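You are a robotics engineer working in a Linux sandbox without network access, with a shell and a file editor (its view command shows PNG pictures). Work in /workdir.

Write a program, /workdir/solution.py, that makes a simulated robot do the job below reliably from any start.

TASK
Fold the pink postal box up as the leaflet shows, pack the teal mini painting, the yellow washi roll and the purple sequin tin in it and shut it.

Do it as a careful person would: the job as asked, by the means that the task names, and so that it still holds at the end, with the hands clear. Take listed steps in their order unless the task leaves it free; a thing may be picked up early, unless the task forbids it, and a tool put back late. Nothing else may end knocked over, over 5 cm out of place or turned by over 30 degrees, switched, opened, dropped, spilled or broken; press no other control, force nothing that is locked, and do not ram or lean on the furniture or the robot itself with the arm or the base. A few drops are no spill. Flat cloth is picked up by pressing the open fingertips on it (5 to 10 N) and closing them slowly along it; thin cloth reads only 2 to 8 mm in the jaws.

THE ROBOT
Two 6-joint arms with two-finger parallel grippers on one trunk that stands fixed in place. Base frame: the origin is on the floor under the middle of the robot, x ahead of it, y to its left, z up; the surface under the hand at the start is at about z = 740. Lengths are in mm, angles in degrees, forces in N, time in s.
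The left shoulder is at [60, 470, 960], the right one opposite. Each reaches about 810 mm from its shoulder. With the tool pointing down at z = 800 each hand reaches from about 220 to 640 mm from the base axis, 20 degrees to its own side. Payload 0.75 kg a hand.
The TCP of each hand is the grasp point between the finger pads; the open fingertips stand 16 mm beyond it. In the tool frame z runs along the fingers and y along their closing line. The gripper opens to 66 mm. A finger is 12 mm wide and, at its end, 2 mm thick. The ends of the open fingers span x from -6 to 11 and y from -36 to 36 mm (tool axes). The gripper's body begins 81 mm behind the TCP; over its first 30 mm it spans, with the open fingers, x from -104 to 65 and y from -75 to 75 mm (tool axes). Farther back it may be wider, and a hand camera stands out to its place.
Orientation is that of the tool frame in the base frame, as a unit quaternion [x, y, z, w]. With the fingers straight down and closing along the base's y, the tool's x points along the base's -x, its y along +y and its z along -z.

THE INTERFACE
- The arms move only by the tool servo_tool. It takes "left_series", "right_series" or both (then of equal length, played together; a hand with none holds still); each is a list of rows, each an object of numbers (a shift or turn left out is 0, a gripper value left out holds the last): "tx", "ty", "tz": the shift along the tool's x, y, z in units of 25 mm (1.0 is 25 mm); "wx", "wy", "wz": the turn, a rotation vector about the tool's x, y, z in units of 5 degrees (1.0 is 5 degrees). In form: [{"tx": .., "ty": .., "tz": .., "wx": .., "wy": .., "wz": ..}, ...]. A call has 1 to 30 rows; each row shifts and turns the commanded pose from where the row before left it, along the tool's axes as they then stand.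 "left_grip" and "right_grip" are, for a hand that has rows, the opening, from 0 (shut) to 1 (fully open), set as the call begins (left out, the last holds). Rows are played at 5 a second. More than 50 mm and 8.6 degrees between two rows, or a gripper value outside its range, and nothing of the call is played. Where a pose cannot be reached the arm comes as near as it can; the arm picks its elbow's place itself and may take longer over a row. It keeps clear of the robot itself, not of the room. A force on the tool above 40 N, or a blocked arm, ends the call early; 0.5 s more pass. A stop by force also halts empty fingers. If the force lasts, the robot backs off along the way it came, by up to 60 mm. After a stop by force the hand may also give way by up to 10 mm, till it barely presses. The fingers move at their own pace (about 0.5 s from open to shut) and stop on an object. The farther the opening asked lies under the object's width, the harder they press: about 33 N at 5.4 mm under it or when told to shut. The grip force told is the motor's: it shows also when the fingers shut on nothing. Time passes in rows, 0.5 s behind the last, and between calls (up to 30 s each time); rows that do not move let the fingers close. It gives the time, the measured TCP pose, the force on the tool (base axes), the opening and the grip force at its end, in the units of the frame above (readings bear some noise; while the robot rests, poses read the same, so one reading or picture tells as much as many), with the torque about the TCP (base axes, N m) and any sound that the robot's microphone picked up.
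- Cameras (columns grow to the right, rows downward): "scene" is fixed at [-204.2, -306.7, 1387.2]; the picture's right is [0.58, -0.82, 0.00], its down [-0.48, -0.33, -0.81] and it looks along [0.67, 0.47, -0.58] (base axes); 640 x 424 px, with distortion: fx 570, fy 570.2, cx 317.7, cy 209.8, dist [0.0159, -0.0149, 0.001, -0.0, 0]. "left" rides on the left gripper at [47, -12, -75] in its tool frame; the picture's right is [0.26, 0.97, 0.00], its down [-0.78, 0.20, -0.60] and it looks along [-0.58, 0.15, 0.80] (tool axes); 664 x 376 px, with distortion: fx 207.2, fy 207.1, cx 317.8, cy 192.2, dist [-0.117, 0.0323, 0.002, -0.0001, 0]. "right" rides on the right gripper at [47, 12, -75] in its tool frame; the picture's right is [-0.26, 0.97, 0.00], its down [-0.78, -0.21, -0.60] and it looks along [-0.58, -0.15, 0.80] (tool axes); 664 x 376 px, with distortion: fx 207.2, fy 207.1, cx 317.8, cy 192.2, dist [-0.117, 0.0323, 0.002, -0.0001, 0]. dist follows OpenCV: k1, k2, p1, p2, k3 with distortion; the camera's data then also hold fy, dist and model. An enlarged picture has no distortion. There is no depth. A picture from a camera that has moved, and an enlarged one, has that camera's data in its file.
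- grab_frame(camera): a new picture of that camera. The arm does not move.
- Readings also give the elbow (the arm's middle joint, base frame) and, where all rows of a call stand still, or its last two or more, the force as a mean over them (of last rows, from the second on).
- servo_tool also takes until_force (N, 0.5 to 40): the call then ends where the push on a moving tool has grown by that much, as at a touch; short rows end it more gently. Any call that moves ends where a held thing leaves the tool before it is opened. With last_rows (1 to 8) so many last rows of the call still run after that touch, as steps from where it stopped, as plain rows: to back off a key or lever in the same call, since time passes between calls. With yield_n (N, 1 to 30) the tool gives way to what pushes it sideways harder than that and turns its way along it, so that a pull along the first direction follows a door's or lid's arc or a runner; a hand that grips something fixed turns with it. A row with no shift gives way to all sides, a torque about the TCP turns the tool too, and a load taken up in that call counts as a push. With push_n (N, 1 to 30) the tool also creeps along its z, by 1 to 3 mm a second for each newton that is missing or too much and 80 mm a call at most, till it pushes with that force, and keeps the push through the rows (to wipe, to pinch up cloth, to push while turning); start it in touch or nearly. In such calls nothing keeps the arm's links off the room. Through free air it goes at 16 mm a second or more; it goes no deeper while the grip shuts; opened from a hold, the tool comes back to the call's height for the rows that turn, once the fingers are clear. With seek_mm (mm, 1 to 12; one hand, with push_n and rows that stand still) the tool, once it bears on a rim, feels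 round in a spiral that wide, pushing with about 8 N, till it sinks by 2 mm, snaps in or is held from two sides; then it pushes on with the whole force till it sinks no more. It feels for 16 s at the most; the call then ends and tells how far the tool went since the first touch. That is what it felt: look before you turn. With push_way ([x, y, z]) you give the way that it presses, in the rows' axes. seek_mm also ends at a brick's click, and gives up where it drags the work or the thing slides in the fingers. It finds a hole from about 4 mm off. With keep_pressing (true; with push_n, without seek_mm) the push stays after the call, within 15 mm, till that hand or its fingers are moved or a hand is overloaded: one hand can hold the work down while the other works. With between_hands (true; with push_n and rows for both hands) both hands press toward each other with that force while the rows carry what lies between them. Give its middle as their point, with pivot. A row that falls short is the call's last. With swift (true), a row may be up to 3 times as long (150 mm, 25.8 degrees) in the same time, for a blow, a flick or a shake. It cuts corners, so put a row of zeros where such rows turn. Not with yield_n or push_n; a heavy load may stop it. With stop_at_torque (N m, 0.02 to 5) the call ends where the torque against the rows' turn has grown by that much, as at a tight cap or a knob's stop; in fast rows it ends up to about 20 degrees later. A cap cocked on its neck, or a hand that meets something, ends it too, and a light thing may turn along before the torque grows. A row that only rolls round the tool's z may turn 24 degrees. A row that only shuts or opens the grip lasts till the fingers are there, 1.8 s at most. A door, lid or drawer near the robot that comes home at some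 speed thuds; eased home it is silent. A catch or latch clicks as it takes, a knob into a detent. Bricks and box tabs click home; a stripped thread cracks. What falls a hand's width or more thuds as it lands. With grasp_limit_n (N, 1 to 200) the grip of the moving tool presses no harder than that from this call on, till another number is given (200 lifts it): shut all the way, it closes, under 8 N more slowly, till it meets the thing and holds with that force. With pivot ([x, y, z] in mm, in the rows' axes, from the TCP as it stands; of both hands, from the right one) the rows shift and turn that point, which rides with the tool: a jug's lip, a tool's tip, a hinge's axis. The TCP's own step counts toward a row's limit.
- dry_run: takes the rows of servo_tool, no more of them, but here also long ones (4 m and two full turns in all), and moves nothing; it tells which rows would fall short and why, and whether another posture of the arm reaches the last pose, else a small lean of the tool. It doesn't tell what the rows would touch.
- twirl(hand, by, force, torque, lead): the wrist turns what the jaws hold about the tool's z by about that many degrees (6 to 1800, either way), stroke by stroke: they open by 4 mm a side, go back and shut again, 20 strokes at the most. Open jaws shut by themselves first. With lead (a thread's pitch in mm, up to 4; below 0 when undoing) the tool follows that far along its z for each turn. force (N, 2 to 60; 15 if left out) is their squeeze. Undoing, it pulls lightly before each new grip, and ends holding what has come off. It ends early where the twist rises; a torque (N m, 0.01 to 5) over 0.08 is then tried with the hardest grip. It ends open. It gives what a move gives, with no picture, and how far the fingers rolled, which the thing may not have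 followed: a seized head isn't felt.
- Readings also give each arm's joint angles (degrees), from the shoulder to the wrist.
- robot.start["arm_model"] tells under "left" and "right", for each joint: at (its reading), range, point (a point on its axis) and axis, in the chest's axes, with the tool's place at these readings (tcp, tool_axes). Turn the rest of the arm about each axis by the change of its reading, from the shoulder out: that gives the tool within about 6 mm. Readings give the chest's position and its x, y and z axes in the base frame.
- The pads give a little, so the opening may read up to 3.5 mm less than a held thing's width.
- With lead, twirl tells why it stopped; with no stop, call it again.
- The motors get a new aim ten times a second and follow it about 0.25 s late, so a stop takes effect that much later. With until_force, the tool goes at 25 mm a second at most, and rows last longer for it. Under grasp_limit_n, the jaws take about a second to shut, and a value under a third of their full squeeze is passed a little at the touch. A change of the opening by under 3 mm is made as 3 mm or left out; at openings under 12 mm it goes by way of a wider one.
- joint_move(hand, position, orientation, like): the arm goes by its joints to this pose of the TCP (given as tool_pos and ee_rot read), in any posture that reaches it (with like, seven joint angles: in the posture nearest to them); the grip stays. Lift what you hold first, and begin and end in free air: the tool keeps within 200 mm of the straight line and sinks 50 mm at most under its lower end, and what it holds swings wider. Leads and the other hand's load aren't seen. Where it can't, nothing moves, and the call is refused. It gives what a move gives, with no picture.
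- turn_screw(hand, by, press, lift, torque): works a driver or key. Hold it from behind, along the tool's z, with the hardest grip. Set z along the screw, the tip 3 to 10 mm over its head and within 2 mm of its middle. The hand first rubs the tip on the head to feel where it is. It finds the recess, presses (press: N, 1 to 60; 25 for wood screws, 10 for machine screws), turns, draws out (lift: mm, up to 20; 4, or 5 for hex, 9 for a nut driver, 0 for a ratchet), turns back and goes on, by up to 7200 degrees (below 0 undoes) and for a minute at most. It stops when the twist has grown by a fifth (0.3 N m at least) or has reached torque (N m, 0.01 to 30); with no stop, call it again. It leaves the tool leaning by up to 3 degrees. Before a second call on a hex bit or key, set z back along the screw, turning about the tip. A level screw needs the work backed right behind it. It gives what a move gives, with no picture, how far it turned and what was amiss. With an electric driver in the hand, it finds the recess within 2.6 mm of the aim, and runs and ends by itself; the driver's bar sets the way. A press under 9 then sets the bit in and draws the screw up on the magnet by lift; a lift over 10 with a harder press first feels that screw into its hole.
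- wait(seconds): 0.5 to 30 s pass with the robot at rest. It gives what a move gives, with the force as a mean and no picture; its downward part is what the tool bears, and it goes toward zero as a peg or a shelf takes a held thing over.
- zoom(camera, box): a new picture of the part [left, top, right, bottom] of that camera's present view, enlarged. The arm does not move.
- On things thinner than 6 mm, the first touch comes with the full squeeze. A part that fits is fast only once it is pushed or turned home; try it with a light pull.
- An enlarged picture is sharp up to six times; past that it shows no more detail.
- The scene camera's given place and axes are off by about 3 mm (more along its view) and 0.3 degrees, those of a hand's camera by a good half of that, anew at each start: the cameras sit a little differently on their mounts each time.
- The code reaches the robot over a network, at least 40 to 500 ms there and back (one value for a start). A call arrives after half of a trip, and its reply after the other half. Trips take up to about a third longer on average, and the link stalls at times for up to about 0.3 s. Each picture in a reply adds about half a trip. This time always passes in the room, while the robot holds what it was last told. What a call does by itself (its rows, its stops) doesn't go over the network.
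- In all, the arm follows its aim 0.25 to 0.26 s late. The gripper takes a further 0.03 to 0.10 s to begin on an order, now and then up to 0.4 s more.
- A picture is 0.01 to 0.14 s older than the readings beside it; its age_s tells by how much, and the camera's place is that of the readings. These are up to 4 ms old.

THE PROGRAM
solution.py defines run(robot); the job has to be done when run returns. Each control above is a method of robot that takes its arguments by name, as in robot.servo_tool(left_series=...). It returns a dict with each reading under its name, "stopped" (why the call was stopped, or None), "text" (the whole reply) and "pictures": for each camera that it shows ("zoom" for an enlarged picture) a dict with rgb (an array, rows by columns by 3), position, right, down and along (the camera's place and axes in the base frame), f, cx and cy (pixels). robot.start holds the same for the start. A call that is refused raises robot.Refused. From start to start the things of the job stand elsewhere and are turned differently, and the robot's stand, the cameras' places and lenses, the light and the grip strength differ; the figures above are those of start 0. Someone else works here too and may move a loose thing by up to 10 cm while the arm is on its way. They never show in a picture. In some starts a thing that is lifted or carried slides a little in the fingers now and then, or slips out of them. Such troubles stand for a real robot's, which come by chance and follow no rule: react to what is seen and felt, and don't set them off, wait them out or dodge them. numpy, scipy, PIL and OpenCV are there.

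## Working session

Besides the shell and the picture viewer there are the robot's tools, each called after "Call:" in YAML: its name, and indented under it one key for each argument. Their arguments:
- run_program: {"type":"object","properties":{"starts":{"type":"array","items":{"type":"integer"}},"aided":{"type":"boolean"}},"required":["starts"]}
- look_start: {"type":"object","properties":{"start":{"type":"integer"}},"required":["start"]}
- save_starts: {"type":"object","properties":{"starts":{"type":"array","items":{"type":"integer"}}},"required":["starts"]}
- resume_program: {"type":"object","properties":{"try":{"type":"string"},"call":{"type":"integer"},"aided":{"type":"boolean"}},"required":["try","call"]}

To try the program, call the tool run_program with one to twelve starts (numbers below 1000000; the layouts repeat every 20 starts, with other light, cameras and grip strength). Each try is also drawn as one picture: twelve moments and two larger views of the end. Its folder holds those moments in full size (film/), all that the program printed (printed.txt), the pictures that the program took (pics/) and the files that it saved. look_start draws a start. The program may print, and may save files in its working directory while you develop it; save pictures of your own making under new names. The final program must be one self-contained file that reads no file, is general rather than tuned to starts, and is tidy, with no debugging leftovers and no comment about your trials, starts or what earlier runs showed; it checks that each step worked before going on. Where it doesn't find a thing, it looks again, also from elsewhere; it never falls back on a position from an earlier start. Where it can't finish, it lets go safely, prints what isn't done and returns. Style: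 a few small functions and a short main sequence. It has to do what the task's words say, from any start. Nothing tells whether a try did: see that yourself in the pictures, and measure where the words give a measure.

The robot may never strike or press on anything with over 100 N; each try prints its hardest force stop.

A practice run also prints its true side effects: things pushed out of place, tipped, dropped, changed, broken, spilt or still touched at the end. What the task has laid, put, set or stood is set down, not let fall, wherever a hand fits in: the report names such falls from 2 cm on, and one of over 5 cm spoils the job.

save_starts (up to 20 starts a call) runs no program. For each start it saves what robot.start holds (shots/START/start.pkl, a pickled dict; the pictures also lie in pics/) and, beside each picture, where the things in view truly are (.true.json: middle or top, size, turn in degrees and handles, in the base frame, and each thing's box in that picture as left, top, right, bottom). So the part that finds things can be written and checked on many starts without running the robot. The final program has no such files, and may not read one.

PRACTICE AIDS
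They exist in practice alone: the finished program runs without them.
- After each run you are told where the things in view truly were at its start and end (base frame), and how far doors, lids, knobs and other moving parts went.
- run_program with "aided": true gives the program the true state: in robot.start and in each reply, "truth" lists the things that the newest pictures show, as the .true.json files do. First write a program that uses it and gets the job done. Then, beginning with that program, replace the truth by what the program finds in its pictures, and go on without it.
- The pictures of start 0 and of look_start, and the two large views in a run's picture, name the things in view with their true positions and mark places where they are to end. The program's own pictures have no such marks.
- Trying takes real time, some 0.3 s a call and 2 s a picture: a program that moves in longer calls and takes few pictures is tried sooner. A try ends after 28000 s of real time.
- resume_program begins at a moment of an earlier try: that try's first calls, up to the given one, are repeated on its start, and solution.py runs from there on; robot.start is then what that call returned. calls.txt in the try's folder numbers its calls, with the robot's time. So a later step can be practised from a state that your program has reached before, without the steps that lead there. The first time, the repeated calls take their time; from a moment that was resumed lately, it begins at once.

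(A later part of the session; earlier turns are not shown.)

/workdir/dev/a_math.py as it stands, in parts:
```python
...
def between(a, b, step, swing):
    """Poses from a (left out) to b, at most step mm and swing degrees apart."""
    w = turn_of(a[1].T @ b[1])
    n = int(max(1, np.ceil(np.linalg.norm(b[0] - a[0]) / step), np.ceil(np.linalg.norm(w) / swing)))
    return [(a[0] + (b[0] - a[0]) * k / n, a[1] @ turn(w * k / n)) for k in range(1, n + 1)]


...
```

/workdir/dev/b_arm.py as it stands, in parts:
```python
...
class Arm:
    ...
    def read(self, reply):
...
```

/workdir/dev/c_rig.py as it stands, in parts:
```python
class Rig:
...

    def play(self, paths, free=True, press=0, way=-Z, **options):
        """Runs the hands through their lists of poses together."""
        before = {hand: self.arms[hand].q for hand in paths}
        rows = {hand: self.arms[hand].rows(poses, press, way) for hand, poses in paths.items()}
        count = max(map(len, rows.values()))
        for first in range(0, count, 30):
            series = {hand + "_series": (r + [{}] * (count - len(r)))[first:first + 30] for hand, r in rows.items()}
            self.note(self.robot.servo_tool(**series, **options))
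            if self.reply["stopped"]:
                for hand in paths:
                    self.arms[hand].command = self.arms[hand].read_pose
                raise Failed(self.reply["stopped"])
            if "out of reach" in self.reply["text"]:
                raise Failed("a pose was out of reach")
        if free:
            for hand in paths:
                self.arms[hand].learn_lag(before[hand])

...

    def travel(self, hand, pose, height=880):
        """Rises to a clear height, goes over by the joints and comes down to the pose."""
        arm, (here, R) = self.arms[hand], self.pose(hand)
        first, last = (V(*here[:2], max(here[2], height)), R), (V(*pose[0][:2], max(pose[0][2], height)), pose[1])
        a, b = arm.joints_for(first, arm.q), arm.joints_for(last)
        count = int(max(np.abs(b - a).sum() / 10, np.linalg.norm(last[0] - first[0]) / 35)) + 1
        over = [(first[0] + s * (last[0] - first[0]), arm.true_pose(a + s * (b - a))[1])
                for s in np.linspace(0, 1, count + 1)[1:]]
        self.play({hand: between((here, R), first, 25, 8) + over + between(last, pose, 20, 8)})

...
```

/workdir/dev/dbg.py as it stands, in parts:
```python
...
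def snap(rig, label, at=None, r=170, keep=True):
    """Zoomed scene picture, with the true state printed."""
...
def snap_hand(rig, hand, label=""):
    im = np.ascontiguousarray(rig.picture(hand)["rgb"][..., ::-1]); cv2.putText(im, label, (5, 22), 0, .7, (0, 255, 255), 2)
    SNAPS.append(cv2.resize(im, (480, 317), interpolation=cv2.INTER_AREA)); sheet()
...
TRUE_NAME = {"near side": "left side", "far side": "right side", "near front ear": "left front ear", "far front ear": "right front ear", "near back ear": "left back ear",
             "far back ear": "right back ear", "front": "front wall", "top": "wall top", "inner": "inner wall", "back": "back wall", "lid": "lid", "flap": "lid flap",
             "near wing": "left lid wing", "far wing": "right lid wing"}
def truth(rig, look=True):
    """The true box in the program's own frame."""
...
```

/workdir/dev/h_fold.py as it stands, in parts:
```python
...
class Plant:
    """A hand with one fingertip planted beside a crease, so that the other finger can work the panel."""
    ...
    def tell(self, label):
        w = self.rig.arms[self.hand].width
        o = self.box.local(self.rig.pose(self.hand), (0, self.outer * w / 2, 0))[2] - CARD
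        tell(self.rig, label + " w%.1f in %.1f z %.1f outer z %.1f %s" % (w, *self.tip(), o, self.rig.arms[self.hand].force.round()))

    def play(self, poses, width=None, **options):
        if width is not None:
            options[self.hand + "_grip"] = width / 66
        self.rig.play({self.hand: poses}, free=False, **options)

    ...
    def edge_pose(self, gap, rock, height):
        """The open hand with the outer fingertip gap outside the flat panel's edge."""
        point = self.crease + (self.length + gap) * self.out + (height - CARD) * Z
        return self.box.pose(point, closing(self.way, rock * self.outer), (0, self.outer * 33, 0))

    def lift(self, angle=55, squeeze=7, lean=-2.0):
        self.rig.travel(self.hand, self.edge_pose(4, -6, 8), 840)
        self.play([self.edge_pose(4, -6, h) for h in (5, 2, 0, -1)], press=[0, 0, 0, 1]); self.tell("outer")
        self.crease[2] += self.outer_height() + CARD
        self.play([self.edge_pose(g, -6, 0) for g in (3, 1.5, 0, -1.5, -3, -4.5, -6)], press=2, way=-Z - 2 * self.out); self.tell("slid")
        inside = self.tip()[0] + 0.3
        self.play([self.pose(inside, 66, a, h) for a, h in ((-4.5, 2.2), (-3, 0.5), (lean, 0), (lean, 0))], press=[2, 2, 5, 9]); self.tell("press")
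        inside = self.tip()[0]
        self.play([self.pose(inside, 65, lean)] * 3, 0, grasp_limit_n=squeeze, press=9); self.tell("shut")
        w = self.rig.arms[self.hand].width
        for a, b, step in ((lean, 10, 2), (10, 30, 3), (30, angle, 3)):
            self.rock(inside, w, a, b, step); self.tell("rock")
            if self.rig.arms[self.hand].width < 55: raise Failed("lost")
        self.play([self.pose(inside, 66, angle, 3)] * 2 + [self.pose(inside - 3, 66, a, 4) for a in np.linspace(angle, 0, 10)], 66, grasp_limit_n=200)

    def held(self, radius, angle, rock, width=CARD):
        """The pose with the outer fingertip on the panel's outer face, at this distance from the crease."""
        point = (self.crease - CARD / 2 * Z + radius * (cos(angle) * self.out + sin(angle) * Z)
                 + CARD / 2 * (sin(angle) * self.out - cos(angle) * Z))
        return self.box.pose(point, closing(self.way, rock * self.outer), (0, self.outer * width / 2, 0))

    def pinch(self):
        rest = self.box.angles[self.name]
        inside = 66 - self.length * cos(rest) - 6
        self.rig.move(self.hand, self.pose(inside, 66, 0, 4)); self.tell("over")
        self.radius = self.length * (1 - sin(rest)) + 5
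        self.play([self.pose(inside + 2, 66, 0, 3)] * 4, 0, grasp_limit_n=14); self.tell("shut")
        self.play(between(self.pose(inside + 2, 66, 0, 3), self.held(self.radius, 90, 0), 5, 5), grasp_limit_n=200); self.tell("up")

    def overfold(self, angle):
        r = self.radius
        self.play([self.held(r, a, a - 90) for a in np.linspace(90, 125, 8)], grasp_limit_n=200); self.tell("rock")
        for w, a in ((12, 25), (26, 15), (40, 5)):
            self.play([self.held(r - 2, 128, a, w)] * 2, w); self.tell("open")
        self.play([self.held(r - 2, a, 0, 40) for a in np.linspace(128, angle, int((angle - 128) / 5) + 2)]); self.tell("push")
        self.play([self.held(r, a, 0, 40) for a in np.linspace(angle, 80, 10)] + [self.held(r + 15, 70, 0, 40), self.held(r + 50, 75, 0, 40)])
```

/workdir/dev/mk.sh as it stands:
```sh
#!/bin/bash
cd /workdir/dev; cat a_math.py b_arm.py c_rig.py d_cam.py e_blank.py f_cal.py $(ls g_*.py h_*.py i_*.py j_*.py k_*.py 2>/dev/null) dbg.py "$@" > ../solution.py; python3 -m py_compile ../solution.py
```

Call:
resume_program:
  try: "025_start8"
  call: 43
  aided: true

```text
start 8: the program ran to its end; ended at 130 s after 25 calls; force stops 0; side effects: none; picture: runs/039_start8/film.png
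truly, at the start (base frame, mm): pink postal box middle [405.0, 254.0, 749.0], turned 0.0 degrees; teal mini painting middle [356.0, -155.0, 756.0], turned -39.0 degrees; pink postal box inside top [405.0, 256.0, 751.0], turned 0.0 degrees; yellow washi roll middle [383.0, -64.0, 756.0], turned -38.0 degrees; purple sequin tin middle [522.0, -116.0, 756.0], turned -164.0 degrees; pink postal box left side middle [299.0, 254.0, 749.0], turned to -0.0 degrees (shut 90.0, open 0.0); parcel project board middle [390.0, 261.0, 744.0], turned -90.0 degrees; pink postal box left front ear middle [300.0, 161.0, 749.0], turned to -0.0 degrees (shut 90.0, open 0.0); pink postal box front wall middle [406.0, 153.0, 749.0], turned to -0.0 degrees (shut 90.0, open 0.0); pink postal box wall top middle [406.0, 114.0, 749.0], turned to 0.0 degrees (shut 90.0, open 0.0); pink postal box inner wall middle [407.0, 76.0, 749.0], turned to 0.0 degrees (shut 90.0, open 0.0); pink postal box left back ear middle [298.0, 346.0, 749.0], turned to 0.0 degrees (shut 90.0, open 0.0); pink postal box back wall middle [405.0, 356.0, 749.0], turned to -0.0 degrees (shut 90.0, open 0.0); pink postal box right side middle [512.0, 255.0, 749.0], turned to -0.0 degrees (shut 90.0, open 0.0); pink postal box right front ear middle [513.0, 163.0, 749.0], turned to -0.0 degrees (shut 90.0, open 0.0); pink postal box right back ear middle [511.0, 348.0, 749.0], turned to 0.0 degrees (shut 90.0, open 0.0)
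truly, at the end (base frame, mm): pink postal box middle [349.0, 262.0, 749.0], turned -2.0 degrees; teal mini painting middle [356.0, -155.0, 756.0], turned -39.0 degrees; pink postal box inside top [349.0, 263.0, 751.0], turned -2.0 degrees; yellow washi roll middle [383.0, -64.0, 756.0], turned -38.0 degrees; purple sequin tin middle [522.0, -116.0, 756.0], turned -164.0 degrees; pink postal box left back ear middle [247.0, 359.0, 750.0], turned to 0.1 degrees (shut 90.0, open 0.0); pink postal box left side middle [243.0, 266.0, 750.0], turned to 0.1 degrees (shut 90.0, open 0.0); pink postal box left lid wing middle [266.0, 467.0, 750.0], turned to 0.1 degrees (shut 90.0, open 0.0); pink postal box back wall middle [353.0, 363.0, 749.0], turned to 0.0 degrees (shut 90.0, open 0.0); pink postal box lid middle [357.0, 460.0, 749.0], turned to -0.0 degrees (shut 90.0, open 0.0); pink postal box left front ear middle [239.0, 173.0, 750.0], turned to 1.1 degrees (shut 90.0, open 0.0); parcel project board middle [390.0, 261.0, 744.0], turned -90.0 degrees; pink postal box right back ear middle [443.0, 351.0, 779.0], turned to 0.8 degrees (shut 90.0, open 0.0); pink postal box front wall middle [345.0, 160.0, 749.0], turned to -0.0 degrees (shut 90.0, open 0.0); pink postal box right side middle [439.0, 258.0, 779.0], turned to 58.0 degrees (shut 90.0, open 0.0); pink postal box lid flap middle [361.0, 551.0, 750.0], turned to 0.0 degrees (shut 90.0, open 0.0)
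truly, parts that move: pink postal box left side turns from 90 (shut) to 0 (open) degrees: -0 at the start, -0 to 0.1 on the way, 0.1 at the end; pink postal box left front ear turns from 90 (shut) to 0 (open) degrees: -0 at the start, -0 to 1.1 on the way, 1.1 at the end; pink postal box front wall turns from 90 (shut) to 0 (open) degrees: -0 at the start, -0 to 0.4 on the way, -0 at the end; pink postal box wall top turns from 90 (shut) to 0 (open) degrees: 0 at the start, 0 to 0 on the way, 0 at the end; pink postal box inner wall turns from 90 (shut) to 0 (open) degrees: 0 at the start, 0 to 0 on the way, 0 at the end; pink postal box left back ear turns from 90 (shut) to 0 (open) degrees: 0 at the start, 0 to 0.1 on the way, 0.1 at the end; pink postal box back wall turns from 90 (shut) to 0 (open) degrees: -0 at the start, -0.8 to 0.1 on the way, 0 at the end; pink postal box right side turns from 90 (shut) to 0 (open) degrees: -0 at the start, -0.2 to 124.4 on the way, 58 at the end
[45] outer w65.5 in -6.6 z 2.6 outer z -3.8 [10. -4. 10.] | 405 254 749 y0 t0 | 
[46] slid w65.9 in 3.3 z 4.0 outer z -3.5 [20. -2.  2.] | 402 254 749 y1 t0 | 
[47] press w65.5 in 3.2 z -1.3 outer z -4.1 [11. -3. 17.] | 401 254 749 y1 t0 | 
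[48] shut w64.2 in 2.6 z -1.3 outer z -3.9 [10. -1. 11.] | 401 254 750 y1 t0 | 
[49] rock w64.0 in 3.9 z -2.3 outer z 7.7 [18. -4.  3.] | 399 254 749 y1 t0 | Rf=10
[50] rock w63.8 in 4.9 z -1.4 outer z 29.0 [14. -4. -2.] | 398 254 749 y1 t0 | Rf=29
[51] rock w63.6 in 5.4 z 1.0 outer z 51.9 [ 4. -1. 10.] | 398 254 750 y2 t0 | Rf=54 ebf=-2
[53] rest | 404 258 750 y-1 t0 | Rf=23
[54] over w65.9 in -4.1 z 4.3 outer z 4.3 [-16.   7.   2.] | 404 258 750 y-1 t0 | Rf=23
[55] shut w47.1 in -13.6 z 6.2 outer z 6.7 [14. -4.  2.] | 403 258 749 y-1 t0 | Rf=24
[56] up w1.9 in 1.8 z 47.9 outer z 47.9 [14. -7.  2.] | 403 258 749 y-1 t0 | Rf=89
[57] rock w1.7 in 28.9 z 38.8 outer z 39.7 [-0. -2.  8.] | 405 257 749 y0 t0 | Rf=124
[58] open w12.2 in 35.5 z 32.2 outer z 37.4 [-8.  4.  4.] | 398 258 749 y0 t0 | Rf=116
[59] open w26.2 in 52.0 z 29.0 outer z 35.9 [-10.   6.   2.] | 362 261 750 y-2 t0 | Rf=83
[60] open w40.3 in 66.1 z 32.1 outer z 35.8 [-13.   5.   2.] | 355 261 749 y-2 t0 | Rf=72
[61] push w40.3 in 72.9 z 32.0 outer z 32.4 [ 9. -4.  0.] | 350 261 749 y-3 t0 | Rf=72
[63] rest | 349 262 749 y-2 t0 | Rf=58
[65] outer w40.3 in -17.7 z 5.7 outer z 1.4 [-6.  5.  6.] | 349 262 749 y-2 t0 | Rf=58
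[66] slid w40.3 in -4.7 z 6.8 outer z 5.3 [-9.  4.  3.] | 349 262 749 y-2 t0 | Rf=58
[67] press w40.3 in -22.1 z 0.4 outer z 2.6 [ 3. -2.  4.] | 349 262 749 y-2 t0 | Rf=58
   [68] left hand out of reach, approached as far as the arm can: row 2 (row 2: the arm would meet the robot's body; short by 8.0 mm and 2.0 degrees)
  File "solution.py", line 629, in play
    self.rig.play({self.hand: poses}, free=False, **options)
    ~~~~~~~~~~~~~^^^^^^^^^^^^^^^^^^^^^^^^^^^^^^^^^^^^^^^^^^^
  File "solution.py", line 760, in play_saved
    STATES[self.robot.n] = state_of(self); return _play(self, *a, **k)
                                                  ~~~~~^^^^^^^^^^^^^^^
  File "solution.py", line 275, in play
    raise Failed("a pose was out of reach")
<run_path>.Failed: a pose was out of reach

END call 68 real 54 s
```

```bash
cd /workdir/dev; python3 - <<'E'
s=open('c_rig.py').read()
s=s.replace("def travel(self, hand, pose, height=880):","def travel(self, hand, pose, height=880, **options):").replace("between(last, pose, 20, 8)})","between(last, pose, 20, 8)}, **options)")
s=s.replace("press=0, way=-Z, **options):\n        \"\"\"Runs the hands through their lists of poses together.\"\"\"\n","press=0, way=-Z, width=None, **options):\n        \"\"\"Runs the hands through their lists of poses together.\"\"\"\n        if width is not None:\n            options.update({hand + \"_grip\": min(1.0, width / 66) for hand in paths})\n")
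open('c_rig.py','w').write(s)
s=open('h_fold.py').read()
s=s.replace('''        if width is not None:
            options[self.hand + "_grip"] = width / 66
        self.rig.play({self.hand: poses}, free=False, **options)''','''        self.rig.play({self.hand: poses}, free=False, width=width, **options)''')
s=s.replace("self.edge_pose(4, -6, 8), 840)","self.edge_pose(4, -6, 8), 840, width=66)")
s=s[:s.index("    def overfold")]+'''    def overfold(self, angle):
        r = self.radius
        self.play([self.held(r, a, a - 90) for a in np.linspace(90, angle, 11)]); self.tell("rock")

    def unhand(self, first, last):
        r = self.radius
        self.play([self.held(r, a, a - 90) for a in np.linspace(first, last, 11)]); self.tell("back")
        self.play([self.held(r, last, last - 90)] * 2 + [self.held(r + s, last, last - 90) for s in (15, 35, 55)], 30)

    def flatten(self, first):
        r = self.radius
        for w, a, rock in ((7, first + 3, first - 92), (12, first + 7, first - 97), (18, first + 12, first - 107), (26, first + 18, first - 125)):
            self.play([self.held(r, a, rock, w)] * 2, w, press=8); self.tell("open")
        self.play([self.held(r, a, rock, 26) for a, rock in zip(np.linspace(first + 18, 180, 6), np.linspace(first - 125, 0, 6))], press=12); self.tell("push")
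        self.play([self.held(r, a, 0, 26) for a in np.linspace(180, 110, 8)] + [self.held(r + 25, 100, 0, 26), self.held(r + 55, 95, 0, 26)], press=[8, 6, 4, 3, 2, 1, 0, 0, 0, 0])
'''
open('h_fold.py','w').write(s)
E
cat > e21.py <<'E'
FROM=("025_start8",43)
def trial(rig):
    for name,along,a2,way,goal in(("far side",78,20,X,139),("near side",78,20,X,139),("far wing",220,220,X,145)):
        p=Plant(rig,"left",name,along,way)
        if along!=a2: p.length=68
        p.lift(); rig.box=truth(rig); tell(rig,"rest")
        p=Plant(rig,"left",name,a2,way); p.pinch()
        if rig.robot.T[TRUE_NAME[name]]["now"]<70: snap_hand(rig,"left"); snap(rig,"x"); return
        p.overfold(goal)
        if along!=a2: p.unhand(goal,82)
        else: p.flatten(goal)
        rig.box=truth(rig); snap(rig,"rest",r=230,at=(0,60,30))
E
./mk.sh e21.py
```

```text
(no output)
```

Call:
resume_program:
  try: "025_start8"
  call: 43
  aided: true

```text
start 8: the program ran to its end; ended at 108 s after 16 calls; force stops 0; side effects: order box right back ear is still touched; picture: runs/040_start8/film.png
truly, at the start (base frame, mm): pink postal box middle [405.0, 254.0, 749.0], turned 0.0 degrees; teal mini painting middle [356.0, -155.0, 756.0], turned -39.0 degrees; pink postal box inside top [405.0, 256.0, 751.0], turned 0.0 degrees; yellow washi roll middle [383.0, -64.0, 756.0], turned -38.0 degrees; purple sequin tin middle [522.0, -116.0, 756.0], turned -164.0 degrees; pink postal box left side middle [299.0, 254.0, 749.0], turned to -0.0 degrees (shut 90.0, open 0.0); parcel project board middle [390.0, 261.0, 744.0], turned -90.0 degrees; pink postal box left front ear middle [300.0, 161.0, 749.0], turned to -0.0 degrees (shut 90.0, open 0.0); pink postal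 box front wall middle [406.0, 153.0, 749.0], turned to -0.0 degrees (shut 90.0, open 0.0); pink postal box wall top middle [406.0, 114.0, 749.0], turned to 0.0 degrees (shut 90.0, open 0.0); pink postal box inner wall middle [407.0, 76.0, 749.0], turned to 0.0 degrees (shut 90.0, open 0.0); pink postal box left back ear middle [298.0, 346.0, 749.0], turned to 0.0 degrees (shut 90.0, open 0.0); pink postal box back wall middle [405.0, 356.0, 749.0], turned to -0.0 degrees (shut 90.0, open 0.0); pink postal box right side middle [512.0, 255.0, 749.0], turned to -0.0 degrees (shut 90.0, open 0.0); pink postal box right front ear middle [513.0, 163.0, 749.0], turned to -0.0 degrees (shut 90.0, open 0.0); pink postal box right back ear middle [511.0, 348.0, 749.0], turned to 0.0 degrees (shut 90.0, open 0.0)
truly, at the end (base frame, mm): pink postal box middle [370.0, 201.0, 818.0], turned 2.0 degrees; teal mini painting middle [356.0, -155.0, 756.0], turned -39.0 degrees; pink postal box inside top [370.0, 203.0, 820.0], turned 2.0 degrees; yellow washi roll middle [383.0, -64.0, 756.0], turned -38.0 degrees; purple sequin tin middle [522.0, -116.0, 756.0], turned -164.0 degrees; pink postal box right back ear middle [472.0, 296.0, 804.0], turned to -2.2 degrees (shut 90.0, open 0.0); pink postal box right side middle [474.0, 204.0, 801.0], turned to 10.5 degrees (shut 90.0, open 0.0); pink postal box back wall middle [367.0, 303.0, 821.0], turned to -1.5 degrees (shut 90.0, open 0.0); parcel project board middle [390.0, 261.0, 744.0], turned -90.0 degrees; pink postal box right lid wing middle [454.0, 405.0, 802.0], turned to 0.9 degrees (shut 90.0, open 0.0); pink postal box lid middle [365.0, 399.0, 822.0], turned to -0.1 degrees (shut 90.0, open 0.0); pink postal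 box right front ear middle [476.0, 111.0, 798.0], turned to 1.3 degrees (shut 90.0, open 0.0); pink postal box front wall middle [372.0, 99.0, 814.0], turned to 0.5 degrees (shut 90.0, open 0.0); pink postal box left back ear middle [264.0, 291.0, 845.0], turned to 0.3 degrees (shut 90.0, open 0.0); pink postal box left side middle [266.0, 198.0, 841.0], turned to 0.3 degrees (shut 90.0, open 0.0); pink postal box left lid wing middle [275.0, 400.0, 842.0], turned to 0.3 degrees (shut 90.0, open 0.0)
truly, parts that move: pink postal box left side turns from 90 (shut) to 0 (open) degrees: -0 at the start, -0 to 0.3 on the way, 0.3 at the end; pink postal box left front ear turns from 90 (shut) to 0 (open) degrees: -0 at the start, -0 to -0 on the way, -0 at the end; pink postal box front wall turns from 90 (shut) to 0 (open) degrees: -0 at the start, -0 to 0.5 on the way, 0.5 at the end; pink postal box wall top turns from 90 (shut) to 0 (open) degrees: 0 at the start, 0 to 0 on the way, 0 at the end; pink postal box inner wall turns from 90 (shut) to 0 (open) degrees: 0 at the start, 0 to 0 on the way, 0 at the end; pink postal box left back ear turns from 90 (shut) to 0 (open) degrees: 0 at the start, 0 to 0.3 on the way, 0.3 at the end; pink postal box back wall turns from 90 (shut) to 0 (open) degrees: -0 at the start, -1.5 to -0 on the way, -1.5 at the end; pink postal box right side turns from 90 (shut) to 0 (open) degrees: -0 at the start, -0.4 to 53.7 on the way, 10.5 at the end
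[45] outer w65.7 in -6.9 z 2.6 outer z -3.8 [-4. -1.  9.] | 405 254 749 y0 t0 | 
[46] slid w65.9 in 2.8 z 3.8 outer z -3.5 [19. -3.  0.] | 402 254 749 y1 t0 | 
[47] press w65.4 in 2.8 z -1.6 outer z -4.2 [10. -3. 17.] | 402 254 749 y1 t0 | 
[48] shut w64.0 in 2.1 z -1.1 outer z -3.9 [ 6. -2. 11.] | 401 254 750 y1 t0 | 
[49] rock w63.8 in 3.1 z -2.3 outer z 8.1 [19. -4.  4.] | 400 254 749 y1 t0 | Rf=10
[50] rock w63.8 in 3.9 z -1.2 outer z 29.3 [14. -5. -2.] | 399 255 749 y1 t0 | Rf=29
[51] rock w63.6 in 4.6 z 1.1 outer z 52.0 [ 4. -2. 10.] | 399 254 750 y1 t0 | Rf=54 ebf=-2
[53] rest | 406 256 772 y1 t14 | Rf=13 ebf=-3
[54] over w64.0 in -9.4 z 4.9 outer z 5.5 [-17.   7.   2.] | 416 200 772 y1 t13 | Rf=13 ebf=-3
[55] shut w63.6 in -9.2 z 4.4 outer z 4.6 [-10.   5.   4.] | 416 199 772 y1 t14 | Rf=13 ebf=-3
[56] up w63.3 in 36.5 z 51.0 outer z 49.6 [16. -6. -6.] | 370 201 818 y2 t13 | Rf=10 ebf=-2
[59] x | 370 201 818 y2 t13 | Rf=10 ebf=-2
END call 59 real 38 s
```

```bash
cd /workdir; ls; ls dev; ls runs | tail -5; cat dev/mk.sh; cat dev/a_math.py dev/b_arm.py dev/c_rig.py
```

```text
__pycache__
dev
pics
runs
shots
solution.py
start0
a_math.py
b_arm.py
c_rig.py
cal.pkl
d_cam.py
dbg.py
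e1.py
e10.py
e11.py
e12.py
e13.py
e14.py
e15.py
e16.py
e17.py
e18.py
e19.py
e2.py
e20.py
e21.py
e22.py
e23.py
e3.py
e4.py
e5.py
e6.py
e7.py
e8.py
e9.py
e_blank.py
f_cal.py
fit0.py
g_box.py
h_fold.py
kin.py
ld.py
lib0.py
mk.sh
t1.py
t10.py
t11.py
t12.py
t2.py
t3.py
t4.py
t5.py
t6.py
t7.py
t8.py
t9.py
036_start8
037_start8
038_start8
039_start8
040_start8
#!/bin/bash
cd /workdir/dev; cat a_math.py b_arm.py c_rig.py d_cam.py e_blank.py f_cal.py $(ls g_*.py h_*.py i_*.py j_*.py k_*.py 2>/dev/null) dbg.py "$@" > ../solution.py; python3 -m py_compile ../solution.py
"""Folds the pink postal box, packs the three things in it and shuts it."""
import cv2
import numpy as np
from scipy.optimize import least_squares
from scipy.spatial.transform import Rotation

X, Y, Z = np.eye(3)


class Failed(Exception):
    """A step could not be done."""


# ---------------------------------------------------------------- geometry

def V(*values):
    return np.array(values, float)


def unit(v):
    return np.asarray(v, float) / np.linalg.norm(v)


def cos(deg):
    return np.cos(np.radians(deg))


def sin(deg):
    return np.sin(np.radians(deg))


def Rx(a):
    return np.array([[1, 0, 0], [0, cos(a), -sin(a)], [0, sin(a), cos(a)]])


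def Ry(a):
    return np.array([[cos(a), 0, sin(a)], [0, 1, 0], [-sin(a), 0, cos(a)]])


def Rz(a):
    return np.array([[cos(a), -sin(a), 0], [sin(a), cos(a), 0], [0, 0, 1]])


def turn(vector):
    """The rotation matrix of a rotation vector in degrees."""
    return cv2.Rodrigues(np.radians(np.asarray(vector, float)))[0]


def turn_of(R):
    return np.degrees(Rotation.from_matrix(R).as_rotvec())


def between(a, b, step, swing):
    """Poses from a (left out) to b, at most step mm and swing degrees apart."""
    w = turn_of(a[1].T @ b[1])
    n = int(max(1, np.ceil(np.linalg.norm(b[0] - a[0]) / step), np.ceil(np.linalg.norm(w) / swing)))
    return [(a[0] + (b[0] - a[0]) * k / n, a[1] @ turn(w * k / n)) for k in range(1, n + 1)]


DOWN = np.diag([-1.0, 1.0, -1.0])

# -------------------------------------------------------------- kinematics

SHOULDER = {"left": V(60, 470, 960), "right": V(60, -470, 960)}
UPPER_ARM, FOREARM, HAND, TIP = V(60, 0, 300), 300.0, 199.7, 16.0
JOINT_LOW, JOINT_HIGH = V(-175, -104, 2, -175, -105, -175), V(175, 70, 178, 175, 126, 175)


def links(hand, q):
    """Elbow, wrist, TCP and tool axes at the joint angles q."""
    upper = Rz(q[0]) @ Ry(q[1])
    fore = upper @ Ry(q[2])
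    R = fore @ Rz(q[3]) @ Ry(q[4]) @ Rz(q[5])
    elbow = SHOULDER[hand] + upper @ UPPER_ARM
    wrist = elbow + FOREARM * fore[:, 2]
    return elbow, wrist, wrist + HAND * R[:, 2], R


def forward(hand, q):
    return links(hand, q)[2:]


def inverse(hand, p, R, like=None):
    """Joint angles (elbow up) for a TCP pose; out of reach, those of the stretched arm."""
    d = p - HAND * R[:, 2] - SHOULDER[hand]
    upper, bend = np.linalg.norm(UPPER_ARM), np.degrees(np.arctan2(UPPER_ARM[0], UPPER_ARM[2]))
    span = min(np.linalg.norm(d), upper + FOREARM - 0.01)
    base = np.degrees(np.arctan2(d[1], d[0]))
    elbow = np.degrees(np.arccos((span ** 2 - upper ** 2 - FOREARM ** 2) / (2 * upper * FOREARM)))
    lift = np.degrees(np.arccos(unit(d)[2]) - np.arccos((span ** 2 + upper ** 2 - FOREARM ** 2) / (2 * span * upper)))
    M = (Rz(base) @ Ry(lift + elbow)).T @ R
    roll, pitch, spin = np.degrees([np.arctan2(M[1, 2], M[0, 2]), np.arccos(np.clip(M[2, 2], -1, 1)),
                                    np.arctan2(M[2, 1], -M[2, 0])])
    q = V(base, lift - bend, elbow + bend, roll, pitch, spin)
    if like is None:
        return q
    flipped = V(*q[:3], roll % 360 - 180, -pitch, spin % 360 - 180)
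    return min(q, flipped, key=lambda c: np.abs(c - like).sum())


def weight_on(hand, q):
    """Rough torque (N m) of the arm's own weight at each joint."""
    elbow, wrist, _, R = links(hand, q)
    out = V(cos(q[0]), sin(q[0]), 0)
    tool = 0.9 * 9.81e-3 * (R @ V(-8, 0, 85))
    fore = (Rz(q[0]) @ Ry(q[1] + q[2]))
    at_elbow = (tool + 1.3 * 9.81e-3 * (wrist - elbow)) @ out
    at_shoulder = at_elbow + 2.1 * 9.81e-3 * (elbow - SHOULDER[hand]) @ out
    moment = V(-tool[1], tool[0], 0)
    return V(0, at_shoulder, at_elbow, moment @ fore[:, 2], moment @ (fore @ Rz(q[3]))[:, 1], 0)


def push_torques(hand, q, force):
    """Torque (N m) at each joint while the fingertips push with this force."""
    def work(q):
        p, R = forward(hand, q)
        return (p + TIP * R[:, 2]) @ force / 1000

    return (V(*[work(q + 0.01 * step) for step in np.eye(6)]) - work(q)) / np.radians(0.01) if any(force) else np.zeros(6)


# -------------------------------------------------------------------- arms

# Errors of the readings: joint zeros, joint scales, sag under weight, base shift, base tilt, camera mount.
ERROR_MEAN = np.r_[np.zeros(6), -0.4, -0.6, -0.45, 0, 0, 0, 0, 0, -0.18, -0.2, -0.1, 0, np.zeros(11)]
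ERROR_SPREAD = np.r_[2, 2, 2, 4, 4, 4, [0.3] * 6, 0.01, 0.05, 0.08, 0.2, 0.2, 0.01, 10, 10, 5, 0.2, 0.2,
                     [1.5] * 3, [0.2] * 3]
MID_POSTURE = {"left": V(-40, 25, 100, 0, 55, -40), "right": V(55, 40, 75, 0, 55, 55)}
FRICTION = V(0.15, 1.1, 0.55, 0.25, 0.25, 0.25)
STIFFNESS = V(130, 200, 240, 60, 100, 30)


class Arm:
    """One arm: maps readings to true poses, and true poses to commands that make up for joint friction."""

    def __init__(self, name):
        self.name = name
        self.error = ERROR_MEAN.copy()
        self.q = None
        self.command = None
        self.lean = np.zeros(6)
        self.lags = []
        self.lag_fit = np.column_stack([np.zeros(6), np.zeros(6), FRICTION, np.zeros(6)])
        self.mid_weight = weight_on(name, MID_POSTURE[name])

    def read(self, reply):
        self.read_pose = (V(*reply[self.name + "_tool_pos"]),
                          Rotation.from_quat(reply[self.name + "_ee_rot"]).as_matrix())
        like = np.delete(V(*reply[self.name + "_joint angles"]), 2)
        if self.name == "left":
            like *= V(-1, 1, 1, -1, 1, -1)
        self.q = inverse(self.name, *self.read_pose, like)
        self.width = reply[self.name + "_width"]
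        self.force = V(*reply[self.name + "_contact_force"])

    def joint_error(self, q, error):
        return (error[:6] + error[6:12] * (q - MID_POSTURE[self.name]) / 100
                + error[12:18] * (weight_on(self.name, q) - self.mid_weight))

    def true_pose(self, q=None, error=None):
        """The fingertips' true place and the tool's true axes at the readings q."""
        q = self.q if q is None else q
        error = self.error if error is None else error
        p, R = forward(self.name, q + self.joint_error(q, error))
        tilt, shoulder = turn([*error[21:23], 0]), SHOULDER[self.name]
        return shoulder + error[18:21] + tilt @ (p + TIP * R[:, 2] - shoulder), tilt @ R

    def joints_for(self, pose, like=None):
        """The readings at which the fingertips truly have this pose."""
        tilt, shoulder = turn([*self.error[21:23], 0]), SHOULDER[self.name]
        R = tilt.T @ pose[1]
        q = inverse(self.name, shoulder + tilt.T @ (pose[0] - shoulder - self.error[18:21]) - TIP * R[:, 2], R, like)
        return q - self.joint_error(q - self.joint_error(q, self.error), self.error)

    def lag_terms(self, q, lean):
        load = weight_on(self.name, q) - self.mid_weight
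        return np.column_stack([np.ones(6), load, lean, lean * load * V(0, 1, 1, 0, 0, 0)])

    def lag(self, q, lean):
        """By how much each joint trails its command when it was last driven the way of lean."""
        return np.sum(self.lag_fit * self.lag_terms(q, lean), axis=1)

    def learn_lag(self, before):
        """Refits the lag after a move through free air, trusting recent moves most."""
        lag = inverse(self.name, *self.command, self.q) - self.q
        slid = (np.abs(self.lean) > 0.99) & (np.abs(self.q - before) > 0.08)
        self.lags = self.lags[-60:] + [(self.lag_terms(self.q, self.lean), lag, slid, self.q)]
        terms, lags, used, places = (np.array(column) for column in zip(*self.lags))
        weights = used / (0.08 + 0.004 * np.abs(places - self.q).max(axis=1))[:, None]
        for j in range(6):
            prior = 1 / V(0.5, 0.15, 0.3 * FRICTION[j] + 0.05, 0.05)
            A = np.vstack([terms[:, j] * weights[:, j, None], np.diag(prior)])
            b = np.r_[lags[:, j] * weights[:, j], prior * V(0, 0, FRICTION[j], 0)]
            self.lag_fit[j] = np.linalg.lstsq(A, b, rcond=None)[0]

    def rows(self, poses, press=0, way=-Z):
        """Servo rows that take the fingertips through these true poses, pressing down with press newtons."""
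        rows, at = [], self.q
        for pose, force in zip(poses, np.broadcast_to(press, len(poses))):
            q = self.joints_for(pose, at)
            drive = np.abs(q - at) > 0.04
            torque = push_torques(self.name, q, force * way)
            self.lean = np.where(drive, np.sign(q - at), np.where(np.abs(torque) > 0.3, np.sign(torque), self.lean))
            at = np.where(drive, q, at)
            aim = forward(self.name, q + self.lag(q, self.lean) + np.degrees(torque / STIFFNESS))
            for p, R in between(self.command, aim, 48, 8.4):
                shift, spin = self.command[1].T @ (p - self.command[0]), turn_of(self.command[1].T @ R)
                rows.append(dict(zip(("tx", "ty", "tz", "wx", "wy", "wz"), map(float, [*shift / 25, *spin / 5]))))
                self.command = p, R
        return rows

    def true_view(self, view, q=None, error=None):
        """A hand camera's view with the camera where it truly is."""
        q = self.q if q is None else q
        error = self.error if error is None else error
        (read_p, read_R), (tip, R) = forward(self.name, q), self.true_pose(q, error)
        mount = read_R.T @ (view.place - read_p) - TIP * Z + error[23:26]
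        return view.at(tip + R @ mount, R @ turn(error[26:29]) @ read_R.T @ view.axes)

    def calibrate(self, sightings):
        """Fits the reading errors to (readings, view as told, view as it truly was, covariance) tuples."""
        floor = np.diag(V(0.4, 0.4, 0.4, 0.1, 0.1, 0.1) ** 2)
        weights = [np.linalg.inv(np.linalg.cholesky(cov + floor)) for *_, cov in sightings]

        def misfit(error):
            parts = [(error - ERROR_MEAN) / ERROR_SPREAD]
            for (q, told, real, _), weight in zip(sightings, weights):
                view = self.true_view(told, q, error)
                parts.append(weight @ np.r_[view.place - real.place, turn_of(view.axes @ real.axes.T)])
            return np.concatenate(parts)

        fit = least_squares(misfit, self.error, loss="soft_l1", f_scale=2.0, x_scale=ERROR_SPREAD)
        self.error = fit.x
        return np.sqrt(np.mean(fit.fun[len(fit.x):] ** 2))


class Rig:
    """The robot, moved in true poses."""

    def __init__(self, robot):
        self.robot = robot
        self.arms = {name: Arm(name) for name in SHOULDER}
        self.note(robot.start)

    def note(self, reply):
        self.reply = reply
        for arm in self.arms.values():
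            arm.read(reply)
        return reply

    def pose(self, hand):
        return self.arms[hand].true_pose()

    def swing(self, hand, pose):
        """A move by the joints through free air, after which the commanded pose is known exactly."""
        arm = self.arms[hand]
        p, R = forward(hand, arm.joints_for(pose))
        self.note(self.robot.joint_move(hand=hand, position=list(map(float, p)),
                                        orientation=list(map(float, Rotation.from_matrix(R).as_quat()))))
        arm.command = p, R

    def play(self, paths, free=True, press=0, way=-Z, width=None, **options):
        """Runs the hands through their lists of poses together."""
        if width is not None:
            options.update({hand + "_grip": min(1.0, width / 66) for hand in paths})
        before = {hand: self.arms[hand].q for hand in paths}
        rows = {hand: self.arms[hand].rows(poses, press, way) for hand, poses in paths.items()}
        count = max(map(len, rows.values()))
        for first in range(0, count, 30):
            series = {hand + "_series": (r + [{}] * (count - len(r)))[first:first + 30] for hand, r in rows.items()}
            self.note(self.robot.servo_tool(**series, **options))
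            if self.reply["stopped"]:
                for hand in paths:
                    self.arms[hand].command = self.arms[hand].read_pose
                raise Failed(self.reply["stopped"])
            if "out of reach" in self.reply["text"]:
                raise Failed("a pose was out of reach")
        if free:
            for hand in paths:
                self.arms[hand].learn_lag(before[hand])

    def move(self, hand, *poses, step=20, swing=6, **options):
        """Straight lines through the poses."""
        path = [self.pose(hand)]
        for pose in poses:
            path += between(path[-1], pose, step, swing)
        self.play({hand: path[1:]}, **options)

    def travel(self, hand, pose, height=880, **options):
        """Rises to a clear height, goes over by the joints and comes down to the pose."""
        arm, (here, R) = self.arms[hand], self.pose(hand)
        first, last = (V(*here[:2], max(here[2], height)), R), (V(*pose[0][:2], max(pose[0][2], height)), pose[1])
        a, b = arm.joints_for(first, arm.q), arm.joints_for(last)
        count = int(max(np.abs(b - a).sum() / 10, np.linalg.norm(last[0] - first[0]) / 35)) + 1
        over = [(first[0] + s * (last[0] - first[0]), arm.true_pose(a + s * (b - a))[1])
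                for s in np.linspace(0, 1, count + 1)[1:]]
        self.play({hand: between((here, R), first, 25, 8) + over + between(last, pose, 20, 8)}, **options)

    def settle(self, hand, pose, within=0.8):
        """Repeats a pose till the fingertips are there."""
        for _ in range(4):
            if np.linalg.norm(self.pose(hand)[0] - pose[0]) < within:
                break
            self.move(hand, pose)

    def grip(self, hand, width, **options):
        self.note(self.robot.servo_tool(**{hand + "_series": [{}] * 2, hand + "_grip": min(1.0, width / 66)}, **options))

    def picture(self, camera):
        return self.robot.grab_frame(camera=camera)["pictures"][camera]

    def zoom(self, camera, box):
        return self.robot.zoom(camera=camera, box=[int(b) for b in box])["pictures"]["zoom"]
```

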